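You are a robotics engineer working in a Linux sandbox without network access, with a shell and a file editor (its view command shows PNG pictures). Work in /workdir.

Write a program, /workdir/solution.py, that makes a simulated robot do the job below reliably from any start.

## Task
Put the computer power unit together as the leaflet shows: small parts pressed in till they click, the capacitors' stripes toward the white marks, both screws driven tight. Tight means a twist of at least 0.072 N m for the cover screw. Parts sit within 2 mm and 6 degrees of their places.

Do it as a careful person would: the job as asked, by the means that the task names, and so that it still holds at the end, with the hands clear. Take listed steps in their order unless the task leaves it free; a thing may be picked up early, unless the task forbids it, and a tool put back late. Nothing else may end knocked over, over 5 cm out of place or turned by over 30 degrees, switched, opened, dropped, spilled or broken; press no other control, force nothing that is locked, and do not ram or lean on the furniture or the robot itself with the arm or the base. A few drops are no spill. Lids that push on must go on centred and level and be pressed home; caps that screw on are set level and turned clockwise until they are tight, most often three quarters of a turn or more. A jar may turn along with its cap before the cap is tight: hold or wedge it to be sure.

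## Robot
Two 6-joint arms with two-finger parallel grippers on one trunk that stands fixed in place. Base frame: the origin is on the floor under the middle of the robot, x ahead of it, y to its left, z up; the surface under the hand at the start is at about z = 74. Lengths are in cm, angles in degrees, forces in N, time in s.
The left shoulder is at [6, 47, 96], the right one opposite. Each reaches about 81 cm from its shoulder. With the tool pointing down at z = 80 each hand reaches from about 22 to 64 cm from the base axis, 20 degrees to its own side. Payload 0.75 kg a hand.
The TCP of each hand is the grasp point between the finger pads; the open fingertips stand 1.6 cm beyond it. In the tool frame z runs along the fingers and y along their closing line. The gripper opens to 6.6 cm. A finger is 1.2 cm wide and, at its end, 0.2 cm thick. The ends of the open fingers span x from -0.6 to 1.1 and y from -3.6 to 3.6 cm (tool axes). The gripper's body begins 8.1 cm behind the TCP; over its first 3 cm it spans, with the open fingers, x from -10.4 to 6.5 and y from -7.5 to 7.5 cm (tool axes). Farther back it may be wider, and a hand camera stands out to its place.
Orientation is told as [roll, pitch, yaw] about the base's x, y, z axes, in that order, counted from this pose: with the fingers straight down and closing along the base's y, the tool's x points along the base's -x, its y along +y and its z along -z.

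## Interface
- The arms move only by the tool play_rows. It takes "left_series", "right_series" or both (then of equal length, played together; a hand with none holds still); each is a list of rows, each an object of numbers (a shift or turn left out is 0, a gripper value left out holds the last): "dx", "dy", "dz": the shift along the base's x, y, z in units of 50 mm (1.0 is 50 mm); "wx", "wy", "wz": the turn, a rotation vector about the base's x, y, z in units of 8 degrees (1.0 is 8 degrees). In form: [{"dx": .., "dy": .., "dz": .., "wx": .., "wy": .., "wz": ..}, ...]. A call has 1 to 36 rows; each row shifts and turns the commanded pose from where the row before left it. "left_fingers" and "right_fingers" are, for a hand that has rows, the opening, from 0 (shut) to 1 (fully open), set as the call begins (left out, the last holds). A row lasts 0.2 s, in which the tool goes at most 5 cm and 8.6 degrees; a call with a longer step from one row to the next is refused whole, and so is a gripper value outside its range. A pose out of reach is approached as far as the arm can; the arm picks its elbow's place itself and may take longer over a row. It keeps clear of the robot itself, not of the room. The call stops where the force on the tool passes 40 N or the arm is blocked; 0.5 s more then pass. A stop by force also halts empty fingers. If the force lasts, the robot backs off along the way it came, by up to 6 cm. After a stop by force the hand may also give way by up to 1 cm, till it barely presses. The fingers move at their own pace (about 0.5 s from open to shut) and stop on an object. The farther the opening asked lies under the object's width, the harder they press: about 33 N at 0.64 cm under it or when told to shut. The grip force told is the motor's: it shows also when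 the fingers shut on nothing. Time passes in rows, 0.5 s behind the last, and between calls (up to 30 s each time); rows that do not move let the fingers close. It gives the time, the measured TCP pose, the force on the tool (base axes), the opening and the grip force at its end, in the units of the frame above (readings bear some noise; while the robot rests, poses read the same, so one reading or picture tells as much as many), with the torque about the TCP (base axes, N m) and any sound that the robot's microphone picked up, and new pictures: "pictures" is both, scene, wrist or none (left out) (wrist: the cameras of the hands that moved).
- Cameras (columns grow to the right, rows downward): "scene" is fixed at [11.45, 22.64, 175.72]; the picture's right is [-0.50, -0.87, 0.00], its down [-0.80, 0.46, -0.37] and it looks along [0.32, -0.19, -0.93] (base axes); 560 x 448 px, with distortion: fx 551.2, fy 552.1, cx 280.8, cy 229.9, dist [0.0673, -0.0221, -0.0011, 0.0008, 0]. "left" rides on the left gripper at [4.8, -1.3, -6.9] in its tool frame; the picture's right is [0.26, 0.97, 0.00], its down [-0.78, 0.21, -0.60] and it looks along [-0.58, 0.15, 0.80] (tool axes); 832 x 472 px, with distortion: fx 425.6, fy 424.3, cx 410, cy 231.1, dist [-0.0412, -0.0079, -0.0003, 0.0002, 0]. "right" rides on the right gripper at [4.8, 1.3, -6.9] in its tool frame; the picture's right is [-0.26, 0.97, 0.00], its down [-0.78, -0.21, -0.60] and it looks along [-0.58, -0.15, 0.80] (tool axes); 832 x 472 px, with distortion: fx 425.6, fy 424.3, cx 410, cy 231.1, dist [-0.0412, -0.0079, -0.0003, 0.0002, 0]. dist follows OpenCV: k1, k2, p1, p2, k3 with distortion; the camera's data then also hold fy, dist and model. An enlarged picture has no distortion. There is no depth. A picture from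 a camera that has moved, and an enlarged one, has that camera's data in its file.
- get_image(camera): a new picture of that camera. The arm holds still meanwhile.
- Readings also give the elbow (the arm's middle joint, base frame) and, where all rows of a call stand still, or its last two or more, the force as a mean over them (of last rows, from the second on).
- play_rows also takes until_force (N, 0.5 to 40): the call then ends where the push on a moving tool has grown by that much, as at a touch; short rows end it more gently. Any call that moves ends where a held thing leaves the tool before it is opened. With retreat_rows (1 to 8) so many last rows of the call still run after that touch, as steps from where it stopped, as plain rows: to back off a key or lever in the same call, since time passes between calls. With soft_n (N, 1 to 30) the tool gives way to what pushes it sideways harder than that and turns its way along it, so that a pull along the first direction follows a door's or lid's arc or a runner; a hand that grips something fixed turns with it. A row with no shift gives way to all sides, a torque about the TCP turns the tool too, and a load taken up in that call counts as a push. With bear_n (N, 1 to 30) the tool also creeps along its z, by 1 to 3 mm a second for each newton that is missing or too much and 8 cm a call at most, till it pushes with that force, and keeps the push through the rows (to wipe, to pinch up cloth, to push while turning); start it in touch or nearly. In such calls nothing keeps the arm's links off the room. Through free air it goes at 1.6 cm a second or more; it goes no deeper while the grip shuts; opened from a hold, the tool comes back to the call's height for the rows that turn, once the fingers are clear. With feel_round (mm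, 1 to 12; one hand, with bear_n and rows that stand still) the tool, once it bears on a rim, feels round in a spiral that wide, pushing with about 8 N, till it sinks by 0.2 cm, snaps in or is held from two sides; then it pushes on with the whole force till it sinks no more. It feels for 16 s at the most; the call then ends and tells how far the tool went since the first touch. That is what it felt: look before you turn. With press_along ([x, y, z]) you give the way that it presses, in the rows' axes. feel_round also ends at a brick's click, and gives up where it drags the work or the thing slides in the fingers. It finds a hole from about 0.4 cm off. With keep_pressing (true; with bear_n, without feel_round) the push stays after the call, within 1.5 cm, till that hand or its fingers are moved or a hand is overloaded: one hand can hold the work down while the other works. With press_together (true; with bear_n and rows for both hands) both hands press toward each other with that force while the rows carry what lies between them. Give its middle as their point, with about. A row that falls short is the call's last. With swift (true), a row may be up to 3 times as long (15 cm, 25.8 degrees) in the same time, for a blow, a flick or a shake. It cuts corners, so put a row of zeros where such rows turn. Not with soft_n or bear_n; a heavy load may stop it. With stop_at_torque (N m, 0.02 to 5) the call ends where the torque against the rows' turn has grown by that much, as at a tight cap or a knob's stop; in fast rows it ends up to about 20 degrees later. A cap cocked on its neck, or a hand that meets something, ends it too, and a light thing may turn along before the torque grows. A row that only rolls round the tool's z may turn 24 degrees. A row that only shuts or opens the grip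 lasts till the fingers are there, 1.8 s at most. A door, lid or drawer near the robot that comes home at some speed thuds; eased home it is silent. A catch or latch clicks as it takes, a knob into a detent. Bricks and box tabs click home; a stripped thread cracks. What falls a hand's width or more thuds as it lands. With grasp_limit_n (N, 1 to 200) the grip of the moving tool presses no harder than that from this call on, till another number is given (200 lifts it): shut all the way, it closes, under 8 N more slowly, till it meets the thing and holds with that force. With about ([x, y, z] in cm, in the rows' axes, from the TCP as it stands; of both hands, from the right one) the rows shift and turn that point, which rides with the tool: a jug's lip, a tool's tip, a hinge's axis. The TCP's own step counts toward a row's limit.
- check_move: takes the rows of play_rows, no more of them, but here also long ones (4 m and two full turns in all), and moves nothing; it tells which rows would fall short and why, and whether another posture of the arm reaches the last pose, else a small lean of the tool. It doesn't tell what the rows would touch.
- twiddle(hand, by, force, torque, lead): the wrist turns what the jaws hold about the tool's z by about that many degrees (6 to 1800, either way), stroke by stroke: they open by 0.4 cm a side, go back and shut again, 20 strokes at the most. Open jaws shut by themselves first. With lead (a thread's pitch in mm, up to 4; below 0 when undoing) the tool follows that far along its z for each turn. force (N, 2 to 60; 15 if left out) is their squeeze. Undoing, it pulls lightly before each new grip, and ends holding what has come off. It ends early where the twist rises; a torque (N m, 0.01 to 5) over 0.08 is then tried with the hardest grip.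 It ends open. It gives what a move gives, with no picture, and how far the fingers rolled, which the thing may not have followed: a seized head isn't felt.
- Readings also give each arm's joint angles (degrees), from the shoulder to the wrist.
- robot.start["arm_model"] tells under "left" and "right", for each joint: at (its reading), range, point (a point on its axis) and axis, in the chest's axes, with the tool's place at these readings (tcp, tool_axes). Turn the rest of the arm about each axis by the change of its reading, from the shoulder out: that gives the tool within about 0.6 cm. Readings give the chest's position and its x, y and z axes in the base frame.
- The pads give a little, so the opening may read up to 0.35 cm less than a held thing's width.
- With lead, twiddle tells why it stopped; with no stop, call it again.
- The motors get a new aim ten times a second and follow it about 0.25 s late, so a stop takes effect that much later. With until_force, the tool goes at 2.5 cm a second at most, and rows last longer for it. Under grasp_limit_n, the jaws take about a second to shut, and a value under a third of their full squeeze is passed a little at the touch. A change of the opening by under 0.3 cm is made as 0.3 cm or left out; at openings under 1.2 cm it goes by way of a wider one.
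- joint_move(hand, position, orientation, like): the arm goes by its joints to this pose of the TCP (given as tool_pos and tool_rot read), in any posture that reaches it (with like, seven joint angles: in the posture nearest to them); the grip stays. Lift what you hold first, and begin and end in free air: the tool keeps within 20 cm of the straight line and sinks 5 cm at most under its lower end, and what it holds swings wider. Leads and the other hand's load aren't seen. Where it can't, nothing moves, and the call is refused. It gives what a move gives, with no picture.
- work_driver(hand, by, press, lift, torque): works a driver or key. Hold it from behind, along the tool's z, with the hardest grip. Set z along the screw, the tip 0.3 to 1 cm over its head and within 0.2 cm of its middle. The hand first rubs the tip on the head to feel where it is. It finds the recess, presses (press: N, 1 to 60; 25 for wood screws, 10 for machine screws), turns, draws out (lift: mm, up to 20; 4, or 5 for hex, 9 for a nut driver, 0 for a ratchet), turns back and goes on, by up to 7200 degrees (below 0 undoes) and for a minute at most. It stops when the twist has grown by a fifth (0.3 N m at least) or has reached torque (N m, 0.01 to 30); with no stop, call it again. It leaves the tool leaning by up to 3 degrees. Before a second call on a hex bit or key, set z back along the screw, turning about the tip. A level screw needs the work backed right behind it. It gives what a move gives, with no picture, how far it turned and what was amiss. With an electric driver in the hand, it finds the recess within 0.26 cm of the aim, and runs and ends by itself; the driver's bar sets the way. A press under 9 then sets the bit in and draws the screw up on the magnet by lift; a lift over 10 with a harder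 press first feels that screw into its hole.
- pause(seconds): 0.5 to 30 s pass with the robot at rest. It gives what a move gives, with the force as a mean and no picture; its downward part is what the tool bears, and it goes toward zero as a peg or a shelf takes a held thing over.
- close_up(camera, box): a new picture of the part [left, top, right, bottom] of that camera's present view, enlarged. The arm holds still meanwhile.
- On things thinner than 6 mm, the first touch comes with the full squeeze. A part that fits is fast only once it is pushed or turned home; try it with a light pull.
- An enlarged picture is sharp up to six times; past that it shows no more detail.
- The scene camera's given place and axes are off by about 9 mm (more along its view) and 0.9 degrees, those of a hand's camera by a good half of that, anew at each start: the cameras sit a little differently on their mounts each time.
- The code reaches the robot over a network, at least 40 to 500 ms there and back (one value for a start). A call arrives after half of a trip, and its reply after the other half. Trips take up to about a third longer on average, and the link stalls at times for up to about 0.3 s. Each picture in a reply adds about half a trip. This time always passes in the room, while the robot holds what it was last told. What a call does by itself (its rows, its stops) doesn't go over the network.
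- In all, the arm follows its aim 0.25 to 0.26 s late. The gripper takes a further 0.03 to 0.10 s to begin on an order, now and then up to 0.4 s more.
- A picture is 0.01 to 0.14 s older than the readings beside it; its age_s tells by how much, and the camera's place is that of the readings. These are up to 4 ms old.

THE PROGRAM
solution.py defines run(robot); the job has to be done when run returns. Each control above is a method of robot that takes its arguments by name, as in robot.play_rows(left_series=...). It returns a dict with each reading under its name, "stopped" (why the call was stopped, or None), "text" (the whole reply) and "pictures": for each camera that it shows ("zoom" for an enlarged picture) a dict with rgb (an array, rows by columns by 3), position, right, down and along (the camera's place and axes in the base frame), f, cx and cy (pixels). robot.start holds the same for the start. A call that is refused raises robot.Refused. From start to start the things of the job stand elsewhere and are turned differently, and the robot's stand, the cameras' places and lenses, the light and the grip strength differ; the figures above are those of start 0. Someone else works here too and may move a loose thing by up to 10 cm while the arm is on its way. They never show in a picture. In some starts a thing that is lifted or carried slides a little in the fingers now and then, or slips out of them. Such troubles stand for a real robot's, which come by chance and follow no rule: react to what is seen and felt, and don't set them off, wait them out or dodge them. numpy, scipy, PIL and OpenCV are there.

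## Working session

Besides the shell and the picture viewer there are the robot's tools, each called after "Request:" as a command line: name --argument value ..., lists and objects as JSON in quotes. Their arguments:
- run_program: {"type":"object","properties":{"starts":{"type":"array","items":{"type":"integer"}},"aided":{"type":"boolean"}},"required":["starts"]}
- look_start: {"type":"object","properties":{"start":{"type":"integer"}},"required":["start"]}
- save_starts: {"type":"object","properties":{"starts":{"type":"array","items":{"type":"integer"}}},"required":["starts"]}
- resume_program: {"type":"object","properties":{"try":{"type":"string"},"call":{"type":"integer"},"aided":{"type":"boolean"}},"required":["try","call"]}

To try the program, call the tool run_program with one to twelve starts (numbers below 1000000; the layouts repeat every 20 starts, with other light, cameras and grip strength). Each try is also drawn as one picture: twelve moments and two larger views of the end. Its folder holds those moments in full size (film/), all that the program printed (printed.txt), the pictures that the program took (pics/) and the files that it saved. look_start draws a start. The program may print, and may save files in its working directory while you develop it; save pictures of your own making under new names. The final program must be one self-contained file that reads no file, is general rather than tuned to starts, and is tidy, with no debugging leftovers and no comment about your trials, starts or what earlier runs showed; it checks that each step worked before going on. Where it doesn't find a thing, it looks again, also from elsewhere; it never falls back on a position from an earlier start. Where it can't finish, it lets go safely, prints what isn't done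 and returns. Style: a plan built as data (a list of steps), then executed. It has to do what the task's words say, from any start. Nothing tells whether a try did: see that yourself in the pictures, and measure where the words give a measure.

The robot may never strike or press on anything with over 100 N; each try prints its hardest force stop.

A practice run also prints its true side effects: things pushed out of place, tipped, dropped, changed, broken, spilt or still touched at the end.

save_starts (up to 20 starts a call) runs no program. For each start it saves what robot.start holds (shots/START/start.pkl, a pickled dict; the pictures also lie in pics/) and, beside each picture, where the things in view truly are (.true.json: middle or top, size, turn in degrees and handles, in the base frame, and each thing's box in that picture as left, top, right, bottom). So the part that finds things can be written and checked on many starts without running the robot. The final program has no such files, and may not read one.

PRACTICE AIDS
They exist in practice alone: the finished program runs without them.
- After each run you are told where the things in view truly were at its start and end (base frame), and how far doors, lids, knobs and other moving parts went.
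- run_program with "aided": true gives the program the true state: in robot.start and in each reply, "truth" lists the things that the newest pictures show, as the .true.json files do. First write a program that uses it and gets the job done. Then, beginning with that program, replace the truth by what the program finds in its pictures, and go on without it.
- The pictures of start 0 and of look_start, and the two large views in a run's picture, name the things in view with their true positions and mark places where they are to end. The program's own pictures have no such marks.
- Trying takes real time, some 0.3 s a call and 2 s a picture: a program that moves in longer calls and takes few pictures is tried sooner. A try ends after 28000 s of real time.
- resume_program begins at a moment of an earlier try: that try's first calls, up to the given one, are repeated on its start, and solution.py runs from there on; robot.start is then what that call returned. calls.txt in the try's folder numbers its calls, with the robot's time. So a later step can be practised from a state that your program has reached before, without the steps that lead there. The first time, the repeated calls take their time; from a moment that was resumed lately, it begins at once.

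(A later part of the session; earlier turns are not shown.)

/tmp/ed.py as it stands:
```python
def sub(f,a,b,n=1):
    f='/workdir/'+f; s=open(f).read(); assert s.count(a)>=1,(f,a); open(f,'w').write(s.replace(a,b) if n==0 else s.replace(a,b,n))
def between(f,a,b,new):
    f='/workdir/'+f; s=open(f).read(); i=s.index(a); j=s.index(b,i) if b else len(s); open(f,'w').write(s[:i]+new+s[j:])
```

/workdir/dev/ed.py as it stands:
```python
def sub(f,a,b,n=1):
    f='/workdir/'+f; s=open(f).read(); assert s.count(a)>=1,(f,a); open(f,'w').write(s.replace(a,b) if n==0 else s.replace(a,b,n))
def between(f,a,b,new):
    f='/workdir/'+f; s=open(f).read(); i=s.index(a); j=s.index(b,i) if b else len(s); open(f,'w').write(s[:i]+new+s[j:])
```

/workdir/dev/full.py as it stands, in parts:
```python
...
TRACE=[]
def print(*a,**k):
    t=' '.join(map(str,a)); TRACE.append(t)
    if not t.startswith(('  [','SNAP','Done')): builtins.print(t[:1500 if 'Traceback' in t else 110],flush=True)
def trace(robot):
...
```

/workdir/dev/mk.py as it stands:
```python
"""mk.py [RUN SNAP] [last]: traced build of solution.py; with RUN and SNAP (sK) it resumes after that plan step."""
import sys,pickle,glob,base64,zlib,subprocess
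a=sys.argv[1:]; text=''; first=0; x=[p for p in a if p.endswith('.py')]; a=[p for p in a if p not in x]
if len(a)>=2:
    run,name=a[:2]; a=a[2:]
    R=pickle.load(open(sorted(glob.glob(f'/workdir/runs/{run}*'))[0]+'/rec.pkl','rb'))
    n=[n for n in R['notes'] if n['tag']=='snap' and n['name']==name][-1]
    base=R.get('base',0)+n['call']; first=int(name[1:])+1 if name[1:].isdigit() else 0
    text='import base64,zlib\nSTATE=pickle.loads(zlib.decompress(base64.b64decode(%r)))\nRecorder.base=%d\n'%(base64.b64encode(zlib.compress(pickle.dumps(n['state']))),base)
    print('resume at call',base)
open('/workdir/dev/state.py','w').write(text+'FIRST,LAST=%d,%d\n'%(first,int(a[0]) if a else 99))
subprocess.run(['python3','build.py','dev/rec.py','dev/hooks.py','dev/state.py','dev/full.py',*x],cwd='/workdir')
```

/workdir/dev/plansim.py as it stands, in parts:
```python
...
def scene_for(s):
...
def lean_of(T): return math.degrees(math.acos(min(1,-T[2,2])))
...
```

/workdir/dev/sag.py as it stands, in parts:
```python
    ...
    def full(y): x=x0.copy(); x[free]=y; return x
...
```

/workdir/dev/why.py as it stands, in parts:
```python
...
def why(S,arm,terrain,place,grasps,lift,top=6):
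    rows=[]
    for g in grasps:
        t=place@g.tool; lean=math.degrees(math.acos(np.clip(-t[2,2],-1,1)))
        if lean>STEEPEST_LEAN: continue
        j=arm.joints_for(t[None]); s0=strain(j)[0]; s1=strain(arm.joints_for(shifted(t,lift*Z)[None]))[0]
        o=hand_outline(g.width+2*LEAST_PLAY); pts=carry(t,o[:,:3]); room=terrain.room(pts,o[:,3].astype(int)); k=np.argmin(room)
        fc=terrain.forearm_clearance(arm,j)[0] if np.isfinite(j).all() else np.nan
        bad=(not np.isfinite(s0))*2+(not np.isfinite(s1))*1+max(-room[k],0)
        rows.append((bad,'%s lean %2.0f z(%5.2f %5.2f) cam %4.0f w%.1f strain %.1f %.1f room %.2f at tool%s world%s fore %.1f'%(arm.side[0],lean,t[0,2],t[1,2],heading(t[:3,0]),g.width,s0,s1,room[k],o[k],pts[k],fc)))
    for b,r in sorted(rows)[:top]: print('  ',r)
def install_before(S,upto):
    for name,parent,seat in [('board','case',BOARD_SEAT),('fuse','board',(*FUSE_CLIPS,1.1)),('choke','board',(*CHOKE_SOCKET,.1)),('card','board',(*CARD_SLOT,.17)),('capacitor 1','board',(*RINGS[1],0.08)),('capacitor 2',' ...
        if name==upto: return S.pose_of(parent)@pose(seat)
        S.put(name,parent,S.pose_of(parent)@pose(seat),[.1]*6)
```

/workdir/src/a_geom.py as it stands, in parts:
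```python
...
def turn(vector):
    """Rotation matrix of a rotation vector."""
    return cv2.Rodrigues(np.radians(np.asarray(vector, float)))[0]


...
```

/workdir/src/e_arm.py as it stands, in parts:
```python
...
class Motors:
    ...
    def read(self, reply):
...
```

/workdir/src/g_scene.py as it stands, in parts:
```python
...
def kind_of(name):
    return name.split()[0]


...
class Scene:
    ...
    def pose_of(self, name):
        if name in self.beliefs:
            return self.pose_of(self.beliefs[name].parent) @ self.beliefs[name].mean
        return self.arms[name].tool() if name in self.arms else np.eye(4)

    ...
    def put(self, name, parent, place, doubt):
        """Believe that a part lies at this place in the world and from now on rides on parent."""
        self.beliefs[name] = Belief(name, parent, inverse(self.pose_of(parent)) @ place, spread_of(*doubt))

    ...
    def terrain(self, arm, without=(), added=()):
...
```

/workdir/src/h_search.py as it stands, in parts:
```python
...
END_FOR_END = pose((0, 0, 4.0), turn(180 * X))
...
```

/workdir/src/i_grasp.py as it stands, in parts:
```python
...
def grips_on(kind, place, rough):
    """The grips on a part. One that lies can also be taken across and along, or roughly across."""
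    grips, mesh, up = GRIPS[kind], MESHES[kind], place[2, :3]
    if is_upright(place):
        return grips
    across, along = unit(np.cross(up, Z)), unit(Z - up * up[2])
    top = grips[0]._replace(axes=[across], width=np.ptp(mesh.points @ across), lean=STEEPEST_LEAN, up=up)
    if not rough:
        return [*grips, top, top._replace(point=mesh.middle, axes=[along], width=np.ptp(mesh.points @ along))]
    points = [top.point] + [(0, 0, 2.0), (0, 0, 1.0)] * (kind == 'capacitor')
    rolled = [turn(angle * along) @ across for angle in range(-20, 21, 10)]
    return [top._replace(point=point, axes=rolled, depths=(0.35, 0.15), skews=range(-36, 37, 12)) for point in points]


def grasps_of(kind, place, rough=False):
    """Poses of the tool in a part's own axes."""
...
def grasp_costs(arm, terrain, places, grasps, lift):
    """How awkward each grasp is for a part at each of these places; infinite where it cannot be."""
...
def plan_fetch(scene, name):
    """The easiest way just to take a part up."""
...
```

```bash
cd /workdir && export OMP_NUM_THREADS=1 OPENBLAS_NUM_THREADS=1 && sed -i 's/o=hand_outline(g.width+2\*LEAST_PLAY)/o=hand_outline(g.span+2*LEAST_PLAY)/; s/g.width,s0/g.span,s0/' dev/why.py && cat > /tmp/a.py <<'EOF'
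exec(open('/workdir/dev/why.py').read())
for s,name in ((15,'capacitor 2'),):
    np.random.seed(s); S,W=scene_for(s)
    install_before(S,'capacitor 1'); P=S.pose_of(name); print(s,W,name,P[:3,3],P[:3,2])
    for a in S.arms.values(): why(S,a,S.terrain(a),P,grasps_of(kind_of(name),P,True),3.0,7)
EOF
python3 /tmp/a.py | cut -c1-190; sed -n '/def case_solids/,/^def [a-z]*_solids/p' src/c_models.py | head -30
```

```text
15 [42.5  0.5 75.2] capacitor 2 [12.01  2.8   1.11] [-0.45 -0.89  0.  ]
   l lean 21 z( 0.33 -0.15) cam  -96 w2.9 strain 0.5 0.3 room -0.13 at tool[-0.32  2.12  1.25  0.  ] world[9.11 1.76 0.49] fore 7.1
   l lean 18 z( 0.21 -0.23) cam  -84 w3.3 strain 0.9 0.7 room -0.16 at tool[-0.2   2.16  1.6   0.  ] world[8.98 1.13 0.46] fore 7.5
   l lean 18 z( 0.21 -0.23) cam  -84 w3.3 strain 1.3 1.0 room -0.16 at tool[-0.2   2.16  1.6   0.  ] world[8.53 0.24 0.46] fore 7.5
   l lean 21 z( 0.33 -0.15) cam  -96 w2.9 strain 0.6 0.3 room -0.31 at tool[-0.32  2.12  1.25  0.  ] world[9.17 1.73 0.31] fore 6.9
   l lean 21 z( 0.33 -0.15) cam  -96 w2.9 strain 0.7 0.5 room -0.39 at tool[-0.2   1.97  1.6   0.  ] world[8.9  0.69 0.23] fore 7.1
   l lean 25 z( 0.22 -0.35) cam  -85 w3.3 strain 0.2 0.1 room -0.39 at tool[-0.2   2.16  1.6   0.  ] world[8.59 0.13 0.23] fore 6.4
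   l lean 25 z( 0.22 -0.35) cam  -85 w3.3 strain 0.2 0.1 room -0.42 at tool[-3.1  1.5 -8.4  3. ] world[6.78 6.5  8.53] fore 6.6
   r lean 23 z( 0.17  0.34) cam   63 w2.2 strain 1.0 0.7 room -1.16 at tool[-10.15  -2.1   -9.51   3.  ] world[  2.49 -11.27   7.24] fore 6.9
   r lean 23 z( 0.17  0.34) cam   63 w2.2 strain 1.1 0.8 room -1.35 at tool[-10.15  -2.1   -9.51   3.  ] world[  2.53 -11.2    7.05] fore 6.7
   r lean 25 z( 0.39  0.16) cam   80 w2.5 strain 0.7 0.4 room -1.49 at tool[-2.8  -4.82 -4.5   2.  ] world[ 3.47 -2.65  4.11] fore 6.6
   r lean 25 z( 0.34  0.24) cam   92 w2.9 strain 1.0 0.7 room -1.56 at tool[-2.8  -5.01 -4.5   2.  ] world[ 4.48 -3.18  4.04] fore 6.6
   r lean 25 z( 0.12  0.40) cam   47 w2.5 strain 1.1 0.8 room -1.62 at tool[-10.15   2.1   -9.51   3.  ] world[  4.37 -12.61   6.78] fore 6.6
   r lean 25 z( 0.25  0.33) cam   79 w2.5 strain 1.0 0.6 room -1.62 at tool[-10.15  -2.1   -9.51   3.  ] world[  4.5  -11.56   6.78] fore 6.6
   r lean 25 z( 0.32  0.27) cam   67 w2.2 strain 0.4 0.1 room -1.62 at tool[-10.15  -2.1   -9.51   3.  ] world[  1.57 -10.8    6.78] fore 6.6
def case_solids():
    solids = box((-7.21, 7.21), (-7.3, 7.3), (0, 0.19), 'steel')
    outline = [(6.94, 0), (6.94, 7.72), (6.61, 8.31)]
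    solids += twice(hull([(s * x, y, z) for x, z in outline for s in (-1, 1) for y in (7.29, 7.51)], 'steel'))
    solids += sheet_at((-6.52, 6.52), (-4.26, 5.53), 0.27, 'ivory')
    for x, y in BOARD_HOLES:
        peg = [(0.46, 0.32), (0.46, 0.92), (0.2, 0.92), (0.2, 1.52), (0.08, 1.87), (0, 1.87)]
        solids += lathe(peg, 'white', (x, y + BOARD_SEAT[1], 0), 12)
    tab = placed(box((-0.9, 0.9), (-0.91, 0.82), (-0.200, 0), 'steel') + dot(0, 0, 0.01, 0.27, 'hole'), (0, 0, 8.29))
    solids += twice(placed(tab, (*SCREW_HOLE, 0)))
    guide = placed(leaf(1.38, [(4.11, 4.32, 0.14), (4.11, 4.32, 4.43), (4.2, 4.38, 4.92)], 'black'), (0, -0.01, 0))
    lip = leaf(0.53, [(1.44, 1.62, 0.23), (1.44, 1.62, 4.57), (1.5, 1.64, 4.97)], 'black')
    guide += placed(lip, (3.83, 0, 0), 90 * Z)
    solids += placed(guide + [(p * (-1, 1, 1), f[:, ::-1], c) for p, f, c in guide], (*FAN_SLOT, 0))
    solids += rounded_box((3.04, 6.2), (-7.75, -5.6), (2.04, 4.4), 0.19, 'black')
    return solids + box((3.84, 5.38), (-7.8, -7.53), (5.37, 6.38), 'red')


def board_solids():
```

```bash
cd /workdir && sed -n '/def bench_solids/,/^def [a-z]*_solids/p' src/c_models.py | head -30; sed -n '/def capacitor_solids/,/^def [a-z]*_solids/p' src/c_models.py; sed -n '/def screw_solids/,/^def [a-z]*_solids/p' src/c_models.py
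```

```text
def bench_solids():
    solids = box((-15, 15), (-38, 38), (-1.15, 0), 'brown')
    solids += twice(sheet_at((14.16, 14.25), (-36, 36), 0.01, 'line'))
    solids += twice(sheet_at((-13, 13), (37.15, 37.25), 0.01, 'line'))
    fence = box((7.37, 8.07), (-7.57, 7.57), (0, 0.54), 'grey')
    fence += box((-8.08, 8.08), (7.62, 8.32), (0, 0.47), 'grey')
    solids += placed(twice(fence), (1, 0, 0))
    solids += placed(twice(box((-4, 4), (2.24, 3.21), (0, 1.12), 'grey')), (6, 16.97, 0))
    for at in SPARE_RINGS:
        solids += flared_ring(at, (1.16, 1.35), (1.3, 1.43), 0.4, 'grey')
    solids += tray(SPARE_SOCKET, [(1.46, 1.07, 0), (1.47, 1.08, 0.68), (1.47, 1.08, 0.68), (1.22, 0.78, 0.22)], 'grey')
    bracket = box((4.07, 4.38), (0.52, 1.63), (0, 0.78), 'grey') + box((3.26, 4.38), (1.33, 1.63), (0, 0.78), 'grey')
    solids += placed(twice(bracket + mirrored(bracket)), (6.03, 27.99, 0))
    for at in SCREW_STANDS:
        solids += flared_ring(at, (0.22, 0.51), (0.22, 0.66), 0.64, 'grey')
    solids += flared_ring(DRIVER_STAND, (0.59, 1.29), (0.76, 1.3), 7.54, 'grey')
    clip = twice(leaf(0.25, [(0.39, 0.52, 0), (0.39, 0.52, 1.11), (0.45, 0.55, 1.36)], 'steel'))
    stop = leaf(0.31, [(1.72, 1.82, 0), (1.72, 1.82, 1.24), (1.75, 1.85, 1.37)], 'steel')
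    solids += placed(twice(placed(clip, (0, 1.3, 0)) + placed(stop, rotation=90 * Z)), (-11.49, 17, 0))
    wall = leaf(1.42, [(0.36, 0.59, 0), (0.36, 0.59, 1.88)], 'grey')
    stop = leaf(0.43, [(1.74, 1.97, 0), (1.74, 1.97, 0.75)], 'grey')
    return solids + placed(twice(wall + placed(stop, rotation=90 * Z)), (-11.51, 26.51, 0))


def case_solids():
def capacitor_solids():
    profile = [(0, 0), (0.99, 0), (1.08, 0.1), (1.08, 3.89), (1.03, 3.99), (0, 3.99)]
    arc = [turn(angle * Z) @ -X for angle in np.linspace(-23.5, 23.5, 5)]
    stripe = [radius * way + z * Z for way in arc for radius, z in ((1.110, 0.3), (1.110, 4.030), (0.76, 0.3), (0.76, 4.030))]
    return lathe(profile, 'blue', sides=32) + dot(0, 0, 4.01, 0.79, 'silver') + hull(stripe, 'grey')


def fan_solids():
def screw_solids():
    return lathe([(0, 0), (0.19, 0), (0.23, 0.06), (0.23, 1.18), (0.44, 1.18), (0.44, 1.46), (0.34, 1.56), (0, 1.56)], 'zinc')


def driver_solids():
```

```bash
cd /workdir && export OMP_NUM_THREADS=1 OPENBLAS_NUM_THREADS=1 && python3 - <<'EOF'
exec(open('/workdir/dev/ed.py').read())
f='src/i_grasp.py'
sub(f,"""[(0, 0, 2.0), (0, 0, 1.0)] * (kind == 'capacitor')
    rolled = [turn(angle * along) @ across for angle in range(-20, 21, 10)]
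    return [top._replace(point=point, axes=rolled, depths=(0.35, 0.15), skews=range(-36, 37, 12)) for point in points]""",
"""[(0, 0, 2.0), (0, 0, 0.9)] * (kind == 'capacitor')
    rolled = [turn(angle * along) @ across for angle in range(-21, 22, 7)]
    return [top._replace(point=point, axes=rolled, depths=(0.35, 0.2, 0.05), skews=range(-40, 41, 8)) for point in points]""")
EOF
cat > /tmp/a.py <<'EOF'
exec(open('/workdir/dev/why.py').read())
for s in (15,10,4,2,17,6,7):
  for flip in (0,1):
    np.random.seed(s); S,W=scene_for(s); name=[n for n in S.beliefs if kind_of(n)=='capacitor' and S.pose_of(n)[0,3]>9 and abs(S.pose_of(n)[1,3])<13][0]
    install_before(S,'capacitor 1'); P=S.pose_of(name)
    if flip: S.put(name,'world',P@END_FOR_END,[.1]*6); P=S.pose_of(name)
    t=time.time(); m=plan_fetch(S,name); T=P@m.grasp.tool
    print(s,m.arm.side,'lean %.0f roll %.0f extra %.2f cost %.1f+%.1f'%(lean_of(T),math.degrees(math.asin(T[2,1])),m.grasp.span-m.grasp.width,m.grasp.cost,grasp_costs(m.arm,S.terrain(m.arm),P[None],[m.grasp],3)[0,0]),m.grasp.point,'%.0fs'%(time.time()-t))
EOF
python3 /tmp/a.py; python3 dev/mk.py; (timeout 3000 python3 dev/plansim.py "[1,3,5,6,7,8,9]" > /tmp/p1.txt 2>&1 & timeout 3000 python3 dev/plansim.py "[11,12,13,18,19,15]" > /tmp/p2.txt 2>&1 &) 
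```

```text
15 left lean 21 roll -21 extra 0.51 cost 1.2+3.4 [0. 0. 2.] 1s
15 left lean 21 roll -21 extra 0.51 cost 1.2+3.4 [0. 0. 2.] 1s
10 left lean 30 roll -21 extra 0.76 cost 2.0+3.0 [0. 0. 3.] 1s
10 left lean 36 roll 21 extra 0.76 cost 2.0+2.3 [0.  0.  0.9] 1s
4 left lean 20 roll -14 extra 0.25 cost 0.2+1.3 [0. 0. 3.] 1s
4 left lean 20 roll -14 extra 0.25 cost 0.2+1.3 [0.  0.  0.9] 1s
2 left lean 20 roll -14 extra 0.25 cost 0.2+1.1 [0. 0. 3.] 1s
2 left lean 20 roll -14 extra 0.25 cost 0.2+1.2 [0.  0.  0.9] 1s
17 left lean 38 roll 0 extra 0.51 cost 0.6+1.3 [0. 0. 3.] 1s
17 left lean 38 roll 0 extra 0.51 cost 0.6+1.3 [0.  0.  0.9] 1s
6 right lean 15 roll -0 extra 0.25 cost 0.2+2.1 [0. 0. 2.] 1s
6 right lean 15 roll -0 extra 0.25 cost 0.2+2.1 [0. 0. 2.] 1s
7 left lean 15 roll 0 extra 0.00 cost 0.0+2.4 [-0.02  0.    2.02] 1s
7 left lean 15 roll 0 extra 0.00 cost 0.0+2.4 [-0.02  0.    2.02] 1s
```

Request:
run_program --starts '[0,1,2,4,5,9,14,15]'

```text
start 0: the program ran to its end; ended at 292 s after 108 calls; force stops 0; side effects: psu screw2 is still touched; picture: runs/037_start0/film.png
truly, at the start (base frame, cm): supply board middle [48.5, 22.6, 78.6], turned -90.0 degrees; case fan middle [35.4, 37.4, 79.2], turned 164.0 degrees; supply cover middle [47.4, -17.9, 79.8], turned 69.0 degrees; ceramic fuse middle [31.0, 22.5, 76.3], turned -90.0 degrees; copper choke middle [43.6, 37.6, 75.8], turned -58.0 degrees; control card middle [31.0, 32.0, 77.8], turned -90.0 degrees; capacitor middle [32.5, -3.2, 76.3], turned 76.0 degrees; capacitor middle [52.4, 41.1, 76.3], turned -55.0 degrees; cover screw middle [37.7, -4.1, 75.5], turned -167.0 degrees; cover screw middle [35.2, -19.8, 75.5], turned 155.0 degrees; cross screwdriver middle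 [33.8, -25.9, 85.4], turned -115.0 degrees; steel supply case middle [43.5, 5.4, 79.3], turned -90.0 degrees; brown work board middle [42.5, 5.5, 78.3], turned -90.0 degrees; power unit leaflet middle [72.1, 3.7, 87.3], turned -86.0 degrees
truly, at the end (base frame, cm): supply board middle [48.5, 22.6, 78.6], turned -90.0 degrees; case fan middle [35.4, 37.4, 79.2], turned 164.0 degrees; supply cover middle [47.4, -17.9, 79.8], turned 69.0 degrees; ceramic fuse middle [31.0, 22.5, 76.3], turned -90.0 degrees; copper choke middle [43.6, 37.6, 75.8], turned -58.0 degrees; control card middle [31.0, 32.0, 77.8], turned -90.0 degrees; capacitor middle [32.5, -3.2, 76.3], turned 76.0 degrees; capacitor middle [52.4, 41.1, 76.3], turned -55.0 degrees; cover screw middle [37.7, -4.1, 75.5], turned -167.0 degrees; cover screw middle [35.0, -19.7, 78.9], turned 166.0 degrees; cross screwdriver middle [33.8, -25.9, 85.4], turned -115.0 degrees; steel supply case middle [43.5, 5.4, 79.3], turned -90.0 degrees; brown work board middle [42.5, 5.5, 78.3], turned -90.0 degrees; power unit leaflet middle [72.1, 3.7, 87.3], turned -86.0 degrees
Setback: there is no place to put the screw 1 down.
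Setback: there is no place to put the screw 1 down.
Setback: there is no place to put the screw 1 down.
Setback: there is no place to put the screw 1 down.
Setback: there is no place to put the screw 1 down.
Setback: there is no place to put the screw 1 down.
Setback: there is no place to put the screw 1 down.
Setback: there is no place to put the screw 1 down.
Setback: there is no place to put the screw 1 down.
Setback: there is no place to put the screw 1 down.
Setback: there is no place to put the screw 1 down.
Setback: there is no place to put the screw 1 down.
Setback: there is no place to put the screw 1 down.
Setback: there is no place to put the screw 1 down.
Setback: there is no place to put the screw 1 down.
Could not have the first screw within reach: there is no place to put the screw 1 down.
Not done: have the first screw within reach; have the second screw within reach; set the supply board on its p
Setback: there is no place to put the screw 1 down.
Setback: there is no place to put the screw 1 down.
Setback: there is no place to put the screw 1 down.
Setback: there is no place to put the screw 1 down.
Setback: there is no place to put the screw 1 down.
Setback: there is no place to put the screw 1 down.
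Setback: there is no place to put the screw 1 down.
Setback: there is no place to put the screw 1 down.
Setback: there is no place to put the screw 1 down.
Setback: there is no place to put the screw 1 down.
Setback: there is no place to put the screw 1 down.
Setback: there is no place to put the screw 1 down.
Setback: there is no place to put the screw 1 down.
Setback: there is no place to put the screw 1 down.
Setback: there is no place to put the screw 1 down.
The hands are not clear: there is no place to put the screw 1 down.
The hands are not clear: the right hand finds no clear way.
calls 108 pics 35 real 501 s, robot 199 s

start 1: the program ran to its end; ended at 3027 s after 1753 calls; force stops 0; side effects: none; picture: runs/037_start1/film.png
truly, at the start (base frame, cm): supply board middle [38.5, 27.6, 78.6], turned -90.0 degrees; case fan middle [35.8, 47.6, 79.2], turned 83.0 degrees; supply cover middle [38.6, -16.2, 79.8], turned -81.0 degrees; ceramic fuse middle [21.0, 27.5, 76.3], turned -90.0 degrees; copper choke middle [43.1, 43.4, 75.8], turned -118.0 degrees; control card middle [21.0, 37.0, 77.8], turned -90.0 degrees; capacitor middle [31.9, -3.6, 76.3], turned -26.0 degrees; capacitor middle [37.4, 37.0, 76.3], turned 93.0 degrees; cover screw middle [23.8, 26.3, 75.5], turned 138.0 degrees; cover screw middle [47.0, 16.2, 75.5], turned -18.0 degrees; cross screwdriver middle [23.8, -20.9, 85.4], turned -114.0 degrees; steel supply case middle [33.5, 10.4, 79.3], turned -90.0 degrees; brown work board middle [32.5, 10.5, 78.3], turned -90.0 degrees; power unit leaflet middle [63.6, 7.0, 87.3], turned -91.0 degrees
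truly, at the end (base frame, cm): supply board middle [38.5, 27.6, 78.6], turned -90.0 degrees; case fan middle [35.8, 47.6, 79.2], turned 83.0 degrees; supply cover middle [38.6, -16.2, 79.8], turned -81.0 degrees; ceramic fuse middle [21.0, 27.5, 76.3], turned -90.0 degrees; copper choke middle [43.1, 43.4, 75.8], turned -118.0 degrees; control card middle [21.0, 37.0, 77.8], turned -90.0 degrees; capacitor middle [31.9, -3.6, 76.3], turned -26.0 degrees; capacitor middle [37.4, 37.0, 76.3], turned 93.0 degrees; cover screw middle [23.8, 26.3, 75.5], turned 138.0 degrees; cover screw middle [47.0, 16.2, 75.5], turned -18.0 degrees; cross screwdriver middle [23.8, -20.9, 85.4], turned -114.0 degrees; replacement battery middle [41.5, -63.5, 74.9], turned 2.0 degrees
Setback: the screw 1 is not to be found.
Setback: the screw 1 is not to be found.
Setback: the screw 1 is not to be found.
Setback: the screw 1 is not to be found.
Setback: the screw 1 is not to be found.
Setback: the screw 1 is not to be found.
Setback: the screw 1 is not to be found.
Setback: the screw 1 is not to be found.
Setback: the screw 1 is not to be found.
Setback: the screw 1 is not to be found.
Setback: the screw 1 is not to be found.
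Setback: the screw 1 is not to be found.
Setback: the screw 1 is not to be found.
Setback: the screw 1 is not to be found.
Setback: the screw 1 is not to be found.
Setback: the screw 1 is not to be found.
Could not have the first screw within reach: the screw 1 is not to be found.
Not done: have the first screw within reach; have the second screw within reach; set the supply board on its p
calls 1753 pics 538 real 2869 s, robot 1855 s

start 2: the program ran to its end; ended at 492 s after 271 calls; force stops 0; side effects: psu fuse is still touched; picture: runs/037_start2/film.png
truly, at the start (base frame, cm): supply board middle [43.5, 17.6, 78.6], turned -90.0 degrees; case fan middle [28.0, 35.8, 79.2], turned -114.0 degrees; supply cover middle [42.5, -19.0, 79.8], turned -90.0 degrees; ceramic fuse middle [26.0, 17.5, 76.3], turned -90.0 degrees; copper choke middle [33.2, 18.2, 76.0], turned -54.0 degrees; control card middle [26.0, 27.0, 77.8], turned -90.0 degrees; capacitor middle [50.9, -0.2, 76.3], turned -7.0 degrees; capacitor middle [24.9, 12.5, 76.3], turned -16.0 degrees; cover screw middle [25.8, -23.8, 75.5], turned -151.0 degrees; cover screw middle [50.5, 5.4, 75.5], turned -16.0 degrees; cross screwdriver middle [28.8, -30.9, 85.4], turned -115.0 degrees; steel supply case middle [38.5, 0.4, 79.3], turned -90.0 degrees; brown work board middle [37.5, 0.5, 78.3], turned -90.0 degrees
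truly, at the end (base frame, cm): supply board middle [38.6, 1.1, 78.3], turned -91.0 degrees; case fan middle [28.0, 35.8, 79.2], turned -114.0 degrees; supply cover middle [42.5, -19.0, 79.8], turned -90.0 degrees; ceramic fuse middle [27.7, 48.0, 108.6], turned -1.0 degrees; copper choke middle [33.3, 18.1, 76.0], turned -54.0 degrees; control card middle [26.0, 27.0, 77.8], turned -90.0 degrees; capacitor middle [50.9, -0.2, 76.3], turned -7.0 degrees; capacitor middle [24.9, 12.5, 76.3], turned -16.0 degrees; cover screw middle [25.9, -23.9, 75.5], turned -151.0 degrees; cover screw middle [45.9, -32.8, 75.5], turned 32.0 degrees; cross screwdriver middle [28.9, -31.0, 85.4], turned -115.0 degrees
Setback: the fuse does not go in.
Setback: there is no place to put the fuse down.
Setback: there is no place to put the fuse down.
Setback: there is no place to put the fuse down.
Setback: there is no place to put the fuse down.
Setback: there is no place to put the fuse down.
Setback: there is no place to put the fuse down.
Setback: there is no place to put the fuse down.
Setback: there is no place to put the fuse down.
Setback: there is no place to put the fuse down.
Setback: there is no place to put the fuse down.
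Setback: there is no place to put the fuse down.
Setback: there is no place to put the fuse down.
Setback: there is no place to put the fuse down.
Setback: there is no place to put the fuse down.
Setback: there is no place to put the fuse down.
Could not press in the fuse: there is no place to put the fuse down.
Not done: press in the fuse; press in the choke; press in the control card; press in the first capacitor; pres
Setback: there is no place to put the fuse down.
Setback: there is no place to put the fuse down.
Setback: there is no place to put the fuse down.
Setback: there is no place to put the fuse down.
Setback: there is no place to put the fuse down.
Setback: there is no place to put the fuse down.
Setback: there is no place to put the fuse down.
Setback: there is no place to put the fuse down.
Setback: there is no place to put the fuse down.
Setback: there is no place to put the fuse down.
Setback: there is no place to put the fuse down.
Setback: there is no place to put the fuse down.
Setback: there is no place to put the fuse down.
Setback: there is no place to put the fuse down.
Setback: there is no place to put the fuse down.
The hands are not clear: there is no place to put the fuse down.
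calls 271 pics 70 real 905 s, robot 597 s

start 4: the program ran to its end; ended at 217 s after 108 calls; force stops 0; side effects: none; picture: runs/037_start4/film.png
truly, at the start (base frame, cm): supply board middle [48.5, 22.6, 78.6], turned -90.0 degrees; case fan middle [52.9, 42.1, 79.2], turned 115.0 degrees; supply cover middle [46.7, -15.0, 79.8], turned 78.0 degrees; ceramic fuse middle [31.0, 22.5, 76.3], turned -90.0 degrees; copper choke middle [30.1, 17.8, 75.8], turned 154.0 degrees; control card middle [31.0, 32.0, 77.8], turned -90.0 degrees; capacitor middle [44.0, 40.7, 76.3], turned -24.0 degrees; capacitor middle [55.6, 2.4, 76.3], turned 176.0 degrees; cover screw middle [29.6, -9.6, 75.5], turned -125.0 degrees; cover screw middle [29.2, 4.5, 75.5], turned 71.0 degrees; cross screwdriver middle [33.8, -25.9, 85.4], turned -115.0 degrees; steel supply case middle [43.5, 5.4, 79.3], turned -90.0 degrees; brown work board middle [42.5, 5.5, 78.3], turned -90.0 degrees; power unit leaflet middle [73.3, -0.9, 87.3], turned -91.0 degrees
truly, at the end (base frame, cm): supply board middle [48.5, 22.6, 78.6], turned -90.0 degrees; case fan middle [52.9, 42.1, 79.2], turned 115.0 degrees; supply cover middle [46.7, -15.0, 79.8], turned 78.0 degrees; ceramic fuse middle [31.0, 22.5, 76.3], turned -90.0 degrees; copper choke middle [30.1, 17.8, 75.8], turned 154.0 degrees; control card middle [31.0, 32.0, 77.8], turned -90.0 degrees; capacitor middle [44.0, 40.7, 76.3], turned -24.0 degrees; capacitor middle [55.6, 2.4, 76.3], turned 176.0 degrees; cover screw middle [29.6, -9.6, 75.5], turned -125.0 degrees; cover screw middle [29.2, 4.5, 75.5], turned 71.0 degrees; cross screwdriver middle [33.8, -25.9, 85.4], turned -115.0 degrees
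Setback: no hand can take the screw 2.
Setback: no hand can take the screw 2.
Setback: no hand can take the screw 2.
Setback: no hand can take the screw 2.
Setback: no hand can take the screw 2.
Setback: no hand can take the screw 2.
Setback: no hand can take the screw 2.
Setback: no hand can take the screw 2.
Setback: no hand can take the screw 2.
Setback: no hand can take the screw 2.
Setback: no hand can take the screw 2.
Setback: no hand can take the screw 2.
Setback: no hand can take the screw 2.
Setback: no hand can take the screw 2.
Setback: no hand can take the screw 2.
Setback: no hand can take the screw 2.
Could not have the second screw within reach: no hand can take the screw 2.
Not done: have the second screw within reach; set the supply board on its pegs; press in the fuse; press in th
calls 108 pics 45 real 304 s, robot 129 s

start 5: the program ran to its end; ended at 2329 s after 1351 calls; force stops 0; side effects: psu screw2 is still touched; picture: runs/037_start5/film.png
truly, at the start (base frame, cm): supply board middle [53.5, 17.6, 78.6], turned -90.0 degrees; case fan middle [50.9, 33.6, 79.2], turned -121.0 degrees; supply cover middle [52.7, -22.7, 79.8], turned -78.0 degrees; ceramic fuse middle [36.0, 17.5, 76.3], turned -90.0 degrees; copper choke middle [38.1, 6.1, 75.8], turned -46.0 degrees; control card middle [36.0, 27.0, 77.8], turned -90.0 degrees; capacitor middle [42.1, 32.8, 76.3], turned -177.0 degrees; capacitor middle [35.7, 1.5, 76.3], turned 126.0 degrees; cover screw middle [35.7, 10.1, 75.5], turned 67.0 degrees; cover screw middle [43.0, -10.9, 75.5], turned -112.0 degrees; steel supply case middle [48.5, 0.4, 79.3], turned -90.0 degrees; cross screwdriver middle [38.8, -30.9, 85.4], turned -115.0 degrees; brown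 work board middle [47.5, 0.5, 78.3], turned -90.0 degrees; power unit leaflet middle [77.6, 7.3, 87.3], turned -86.0 degrees
truly, at the end (base frame, cm): case fan middle [46.4, -5.5, 79.4], turned -90.0 degrees; supply cover middle [48.6, 0.5, 80.5], turned -90.0 degrees; cover screw middle [53.3, -5.9, 83.3], turned 15.0 degrees; cover screw middle [26.8, -48.6, 108.1], turned 160.0 degrees; cross screwdriver middle [38.8, -30.9, 85.4], turned -115.0 degrees
Setback: the fingers did not close on the screw 2.
Setback: the fingers did not close on the screw 2.
Setback: the fingers did not close on the screw 2.
Setback: no hand can take the screw 2.
Setback: no hand can take the screw 2.
Setback: no hand can take the screw 2.
Setback: no hand can take the screw 2.
Setback: no hand can take the screw 2.
Setback: no hand can take the screw 2.
Setback: no hand can take the screw 2.
Setback: no hand can take the screw 2.
Setback: the screw 2 is not where it was.
Setback: the cover is not where it was.
Setback: the screw 2 has slid in the fingers.
Setback: there is no place to put the screw 2 down.
Setback: there is no place to put the screw 2 down.
Setback: there is no place to put the screw 2 down.
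Setback: there is no place to put the screw 2 down.
Setback: there is no place to put the screw 2 down.
Setback: there is no place to put the screw 2 down.
Setback: there is no place to put the screw 2 down.
Setback: there is no place to put the screw 2 down.
Setback: there is no place to put the screw 2 down.
Setback: there is no place to put the screw 2 down.
Setback: there is no place to put the screw 2 down.
Setback: there is no place to put the screw 2 down.
Setback: there is no place to put the screw 2 down.
Setback: there is no place to put the screw 2 down.
Could not set the second screw in its hole: there is no place to put the screw 2 down.
Not done: set the second screw in its hole; run the second screw down; drive the first screw tight; drive the 
Setback: there is no place to put the screw 2 down.
Setback: there is no place to put the screw 2 down.
Setback: there is no place to put the screw 2 down.
Setback: there is no place to put the screw 2 down.
Setback: there is no place to put the screw 2 down.
Setback: there is no place to put the screw 2 down.
Setback: there is no place to put the screw 2 down.
Setback: there is no place to put the screw 2 down.
Setback: there is no place to put the screw 2 down.
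Setback: there is no place to put the screw 2 down.
Setback: there is no place to put the screw 2 down.
Setback: there is no place to put the screw 2 down.
Setback: there is no place to put the screw 2 down.
Setback: there is no place to put the screw 2 down.
Setback: there is no place to put the screw 2 down.
The hands are not clear: there is no place to put the screw 2 down.
calls 1351 pics 331 real 2972 s, robot 2378 s

start 9: the program ran to its end; ended at 2410 s after 1306 calls; force stops 7, the hardest at 46 N; side effects: psu board is still touched; picture: runs/037_start9/film.png
truly, at the start (base frame, cm): supply board middle [53.5, 17.6, 78.6], turned -90.0 degrees; case fan middle [51.4, 34.7, 79.2], turned -159.0 degrees; supply cover middle [54.4, -25.4, 79.8], turned -90.0 degrees; ceramic fuse middle [36.0, 17.5, 76.3], turned -90.0 degrees; copper choke middle [43.3, 29.9, 75.8], turned 142.0 degrees; control card middle [36.0, 27.0, 77.8], turned -90.0 degrees; capacitor middle [34.0, 34.7, 76.3], turned 161.0 degrees; capacitor middle [44.3, 21.7, 76.3], turned -12.0 degrees; cover screw middle [41.6, -27.1, 75.5], turned -56.0 degrees; cover screw middle [34.8, -3.8, 75.5], turned -161.0 degrees; cross screwdriver middle [38.8, -30.9, 85.4], turned -115.0 degrees; steel supply case middle [48.5, 0.4, 79.3], turned -90.0 degrees; brown work board middle [47.5, 0.5, 78.3], turned -90.0 degrees; power unit leaflet middle [77.4, 8.5, 87.3], turned -87.0 degrees
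truly, at the end (base frame, cm): supply cover middle [48.2, 0.5, 81.2], turned 91.0 degrees; brown work board middle [47.0, 0.4, 79.1], turned -89.0 degrees; cross screwdriver middle [39.4, -31.1, 86.7], turned -147.0 degrees; steel supply case middle [48.2, 0.3, 80.1], turned -89.0 degrees
Setback: the choke is not where it was.
Setback: the fingers did not close on the screw 2.
Setback: the fingers did not close on the screw 2.
Setback: the screw 2 is not where it was.
Setback: the fingers did not close on the screw 2.
Setback: the screw 2 is not where it was.
Setback: the fingers did not close on the screw 2.
Setback: the fingers did not close on the screw 2.
Setback: the screw 2 is not where it was.
Setback: there is no place to put the screw 2 down.
Setback: there is no place to put the screw 2 down.
Setback: there is no place to put the screw 2 down.
Setback: there is no place to put the screw 2 down.
Setback: there is no place to put the screw 2 down.
Setback: there is no place to put the screw 2 down.
Setback: there is no place to put the screw 2 down.
Could not set the second screw in its hole: there is no place to put the screw 2 down.
Not done: set the second screw in its hole; run the second screw down; drive the first screw tight; drive the 
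Setback: there is no place to put the screw 2 down.
Setback: there is no place to put the screw 2 down.
Setback: there is no place to put the screw 2 down.
Setback: there is no place to put the screw 2 down.
Setback: there is no place to put the screw 2 down.
Setback: there is no place to put the screw 2 down.
Setback: there is no place to put the screw 2 down.
Setback: there is no place to put the screw 2 down.
Setback: there is no place to put the screw 2 down.
Setback: there is no place to put the screw 2 down.
Setback: there is no place to put the screw 2 down.
Setback: there is no place to put the screw 2 down.
Setback: there is no place to put the screw 2 down.
Setback: there is no place to put the screw 2 down.
Setback: there is no place to put the screw 2 down.
The hands are not clear: there is no place to put the screw 2 down.
The hands are not clear: the left hand was stopped on its way.
calls 1306 pics 328 real 3005 s, robot 2433 s

start 14: the program ran to its end; ended at 2619 s after 1068 calls; force stops 0; side effects: psu screw2 is still touched; picture: runs/037_start14/film.png
truly, at the start (base frame, cm): supply board middle [38.5, 22.6, 78.6], turned -90.0 degrees; case fan middle [35.0, 43.4, 79.2], turned -110.0 degrees; supply cover middle [37.6, -22.3, 79.8], turned 70.0 degrees; ceramic fuse middle [21.0, 22.5, 76.3], turned -90.0 degrees; copper choke middle [30.8, 33.1, 75.8], turned -151.0 degrees; control card middle [21.0, 32.0, 77.8], turned -90.0 degrees; capacitor middle [23.2, 11.6, 76.3], turned 134.0 degrees; capacitor middle [22.7, 6.8, 76.3], turned 139.0 degrees; cover screw middle [44.0, 4.8, 75.5], turned -98.0 degrees; cover screw middle [21.3, -1.5, 75.5], turned -158.0 degrees; cross screwdriver middle [23.8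, -25.9, 85.4], turned -115.0 degrees; steel supply case middle [33.5, 5.4, 79.3], turned -90.0 degrees; brown work board middle [32.5, 5.5, 78.3], turned -90.0 degrees; power unit leaflet middle [61.2, 6.4, 87.3], turned -86.0 degrees
truly, at the end (base frame, cm): supply board middle [38.5, 22.6, 78.6], turned -90.0 degrees; case fan middle [35.0, 43.4, 79.2], turned -110.0 degrees; supply cover middle [37.6, -22.3, 79.8], turned 70.0 degrees; ceramic fuse middle [21.0, 22.5, 76.3], turned -90.0 degrees; copper choke middle [30.8, 33.1, 75.8], turned -151.0 degrees; control card middle [21.0, 32.0, 77.8], turned -90.0 degrees; capacitor middle [23.2, 11.6, 76.3], turned 134.0 degrees; capacitor middle [22.7, 6.8, 76.3], turned 139.0 degrees; cover screw middle [44.8, 30.2, 75.5], turned -98.0 degrees; cover screw middle [27.4, -47.9, 108.6], turned -162.0 degrees; cross screwdriver middle [23.8, -25.9, 85.4], turned -115.0 degrees; replacement battery middle [41.5, -68.5, 74.9], turned 2.0 degrees
Setback: the screw 2 is not to be found.
Setback: the screw 2 is not to be found.
Setback: the screw 2 is not to be found.
Setback: the screw 2 is not to be found.
Setback: the screw 2 is not to be found.
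Setback: the screw 2 is not to be found.
Setback: the screw 2 is not to be found.
Setback: the screw 2 is not to be found.
Setback: there is no place to put the screw 2 down.
Setback: there is no place to put the screw 2 down.
Setback: there is no place to put the screw 2 down.
Setback: there is no place to put the screw 2 down.
Setback: there is no place to put the screw 2 down.
Setback: there is no place to put the screw 2 down.
Setback: there is no place to put the screw 2 down.
Could not have the second screw within reach: there is no place to put the screw 2 down.
Not done: have the second screw within reach; set the supply board on its pegs; press in the fuse; press in th
Setback: there is no place to put the screw 2 down.
Setback: there is no place to put the screw 2 down.
Setback: there is no place to put the screw 2 down.
Setback: there is no place to put the screw 2 down.
Setback: there is no place to put the screw 2 down.
Setback: there is no place to put the screw 2 down.
Setback: there is no place to put the screw 2 down.
Setback: there is no place to put the screw 2 down.
Setback: there is no place to put the screw 2 down.
Setback: there is no place to put the screw 2 down.
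Setback: there is no place to put the screw 2 down.
Setback: there is no place to put the screw 2 down.
Setback: there is no place to put the screw 2 down.
Setback: there is no place to put the screw 2 down.
Setback: there is no place to put the screw 2 down.
The hands are not clear: there is no place to put the screw 2 down.
calls 1068 pics 386 real 2549 s, robot 1575 s

start 15: the program ran to its end; ended at 1872 s after 954 calls; force stops 1, the hardest at 40 N; side effects: none; picture: runs/037_start15/film.png
truly, at the start (base frame, cm): supply board middle [48.5, 17.6, 78.6], turned -90.0 degrees; case fan middle [55.8, 32.0, 79.2], turned -9.0 degrees; supply cover middle [43.4, -17.6, 79.8], turned 83.0 degrees; ceramic fuse middle [31.0, 17.5, 76.3], turned -90.0 degrees; copper choke middle [36.5, 22.4, 76.1], turned 108.0 degrees; control card middle [31.0, 27.0, 77.8], turned -90.0 degrees; capacitor middle [42.8, 29.7, 76.3], turned 163.0 degrees; capacitor middle [53.6, 1.5, 76.3], turned 153.0 degrees; cover screw middle [29.3, 20.7, 75.5], turned -61.0 degrees; cover screw middle [29.8, -13.8, 75.5], turned -153.0 degrees; steel supply case middle [43.5, 0.4, 79.3], turned -90.0 degrees; brown work board middle [42.5, 0.5, 78.3], turned -90.0 degrees; cross screwdriver middle [33.8, -30.9, 85.4], turned -114.0 degrees
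truly, at the end (base frame, cm): supply cover middle [43.6, 0.5, 80.5], turned 90.0 degrees; cover screw middle [48.3, -5.9, 83.7], turned 106.0 degrees; cover screw middle [38.8, 6.9, 83.3], turned 25.0 degrees; cross screwdriver middle [33.9, -30.9, 85.4], turned -115.0 degrees
Setback: the capacitor 2 is not where it was.
Could not run the second screw down: no hand can turn the screw 2.
Not done: run the second screw down; drive the first screw tight; drive the second screw tight; put the driver
calls 954 pics 269 real 2388 s, robot 1889 s
```

```bash
cd /workdir && export OMP_NUM_THREADS=1 OPENBLAS_NUM_THREADS=1 && cat /tmp/p1.txt /tmp/p2.txt | cut -c1-260; python3 - <<'EOF'
exec(open('/workdir/dev/ed.py').read())
f='dev/full.py'
sub(f,"    if not t.startswith(('  [','SNAP','Done')): builtins.print(t[:1500 if 'Traceback' in t else 110],flush=True)","    if not t.startswith(('  [','SNAP','Done','Not done')) and TRACE.count(t)==1: builtins.print(t[:1500 if 'Traceback' in t else 90],flush=True)")
EOF
grep -v "look lw reg\|travel\|Setback: there" runs/037_start0/trace.txt | tail -22 | cut -c1-150
```

```text
== 1 [32.5 10.5] | screw 2 fetchL8/0.0>[-2. 25.] | boad L0>0 | fuse L10>10 | choe L38>56(1,5) L8>8 | card L0>0 | cap1 L0>0 L45>45 L0>0 | cap2 L38>53 L0>0 | fann L0>0 | covr R23>23 | scr1 L7>8 L45>35 | scr2 L38>42
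== 3 [42.5  0.5] | boad L8>8 | fuse L0>0 | choe L0>0 L45>49 L8>8 | card L0>0 | cap1 R8>8 R45>45 L15>15 | cap2 L0>0 L45>45 L8>8 | fann L30>30 | covr R15>15 | scr1 R0>0 R45>35 | scr2 R23>23 R45>35
== 5 [47.5  0.5] | screw 2 fetchR0/0.0>[-11. -16.] | boad L23>23 | fuse L0>0 | choe L45>49(4,2) L8>8 | card L15>15 | cap1 L45>45 L23>23 | cap2 L8>8 L45>45 L23>23 | fann L0>0 R8>8 | covr R30>30 | scr1 L8>8 L45>35 | scr2 R45>35
== 6 [37.5  0.5] | boad L0>0 | fuse L0>0 | choe L45>49 L8>8 | card L0>0 | cap1 L23>23 L45>45 L8>8 | cap2 fetchR15/0.3>[  8. -35.] R0>0 R45>45 R15>15 | fann L23>23 | covr R8>8 | scr1 R0>0 R45>35 | scr2 R23>58(2,4)
== 7 [37.5  0.5] | screw 1 fetchR10/0.1>[-11. -16.] | screw 2 ? | boad L0>0 | fuse L0>0 | choe L38>56(1,4) L8>8 | card L0>0 | cap1 L15>15 L45>45 L8>8 | cap2 L0>0 L45>45 L0>0 | fann L23>23 | covr R8>8 | scr1 R0>0 R45>35 | screw 2 ?
== 8 [47.5  0.5] | boad L23>23 | fuse L0>0 | choe L52>41(4,1) L8>8 | card L15>15 | cap1 L45>45 L23>23 | cap2 R23>23 R45>45 L23>23 | fann L8>8 R8>8 | covr R30>30 | scr1 R23>23 R45>35 | scr2 L15>15 L45>35
== 9 [47.5  0.5] | boad L23>23 | fuse L0>0 | choe L45>49(4,2) L8>8 | card L15>15 | cap1 L45>45 L23>23 | cap2 L38>53 L23>23 | fann L0>0 R8>8 | covr R30>30 | scr1 R45>35 | scr2 R45>35
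== 11 [37.5 10.5] | screw 1 fetchL15/0.1>[-0. 35.] | screw 2 fetchR38/0.2>[  7. -33.] | boad L0>0 | fuse L0>0 | choe L0>0 L45>49 L8>8 | card L0>0 | cap1 L8>8 L45>45 L0>0 | cap2 L8>8 L45>45 L0>0 | fann L0>0 | covr L30>30 | scr1 L45>35 | scr2 R45>35
== 12 [47.5  0.5] | screw 2 ? | boad L23>23 | fuse L0>0 | choe L8>8 L45>49 L8>8 | card L15>15 | cap1 L0>0 L45>45 L23>23 | cap2 L53>38(5,1) L23>23 | fann L0>0 R8>8 | covr R30>30 | scr1 R45>35 | screw 2 ?
== 13 [37.5  0.5] | screw 2 ? | boad L0>0 | fuse L0>0 | choe L30>30 L53>41 L8>8 | card L0>0 | cap1 L45>45 L8>8 | cap2 L0>0 L45>45 L0>0 | fann L23>23 | covr R8>8 | scr1 R7>7 R45>35 | screw 2 ?
== 18 [47.5  0.5] | screw 1 fetchR20/0.1>[-12. -17.] | boad L23>23 | fuse L0>0 | choe L0>0 L45>49 L8>8 | card L8>8 | cap1 L8>8 L45>45 L23>23 | cap2 L45>45 L23>23 | fann L0>0 R8>8 | covr R30>30 | scr1 R45>35 | scr2 R23>58(2,4)
== 19 [42.5  0.5] | screw 1 fetchL20/0.2>[-5. 36.] | boad L8>8 | fuse L0>0 | choe L45>49 L8>8 | card L0>0 | cap1 L8>8 L45>45 L15>15 | cap2 L0>0 L45>45 L8>8 | fann L30>30 | covr R15>15 | scr1 L45>35 | scr2 R0>0 R45>35
== 15 [42.5  0.5] | boad L8>8 | fuse L0>0 | choe L0>0 L45>49 L8>8 | card L0>0 | cap1 L45>45 L15>15 | cap2 fetchL20/1.0>[-11.  20.] L47>45(4,2) L8>8 | fann L30>30 | covr R15>15 | scr1 L38>42(4,2) | scr2 R7>7 R38>42
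  [44 t77] spotted screw 1 (-7.60 -24.52 0.23|81 11 12)
  [48 t92] look rw reg 0.82/664 pic 25
  [49 t92] spotted screw 2 (-5.40 -9.10 0.23|74 36 42)
  [53 t100] look rw reg 0.85/578 pic 27
  [57 t106] look rw reg 0.87/249 pic 28
  [60 t112] look rw reg 0.87/370 pic 29
SNAP s0 call 61
Done: look the bench over.
  [64 t125] look rw reg 0.85/191 pic 30
  [66 t125] FETCH screw 1 right (-7.73 -25.09 1.60|130 -89 50) w0.9 span 1.0
  [70 t138] look rwz reg 0.79/136 screw 1 0.73/122 (-8.53 -24.62 0.20|77 9 12) pic 32
  [71 t142] trim left [-0.06  0.12 -0.24 -0.03  0.17  0.11]
  [72 t142] look rz reg 0.00/0 screw 1 0.83/68 (-8.53 -24.61 0.21|77 9 11) pic 33
  [74 t146] trim left [-0.02 -0.03  0.12 -0.84  0.19 -0.28]
  [75 t148] trim left [ 0.02  0.01 -0.04 -1.08  0.49  0.07]
  [78 t154] look rz reg 0.00/0 screw 1 0.69/89 (-8.68 -24.66 3.28|79 14 17) pic 34
  [78 t154] picked screw 1 opening 0.78
Could not have the first screw within reach: there is no place to put the screw 1 down.
Not done: have the first screw within reach; have the second screw within reach; set the supply board on its pegs; press in the fuse; press in the cho
The hands are not clear: there is no place to put the screw 1 down.
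The hands are not clear: the right hand finds no clear way.
calls 108 pics 35 real 501 s, robot 199 s
```

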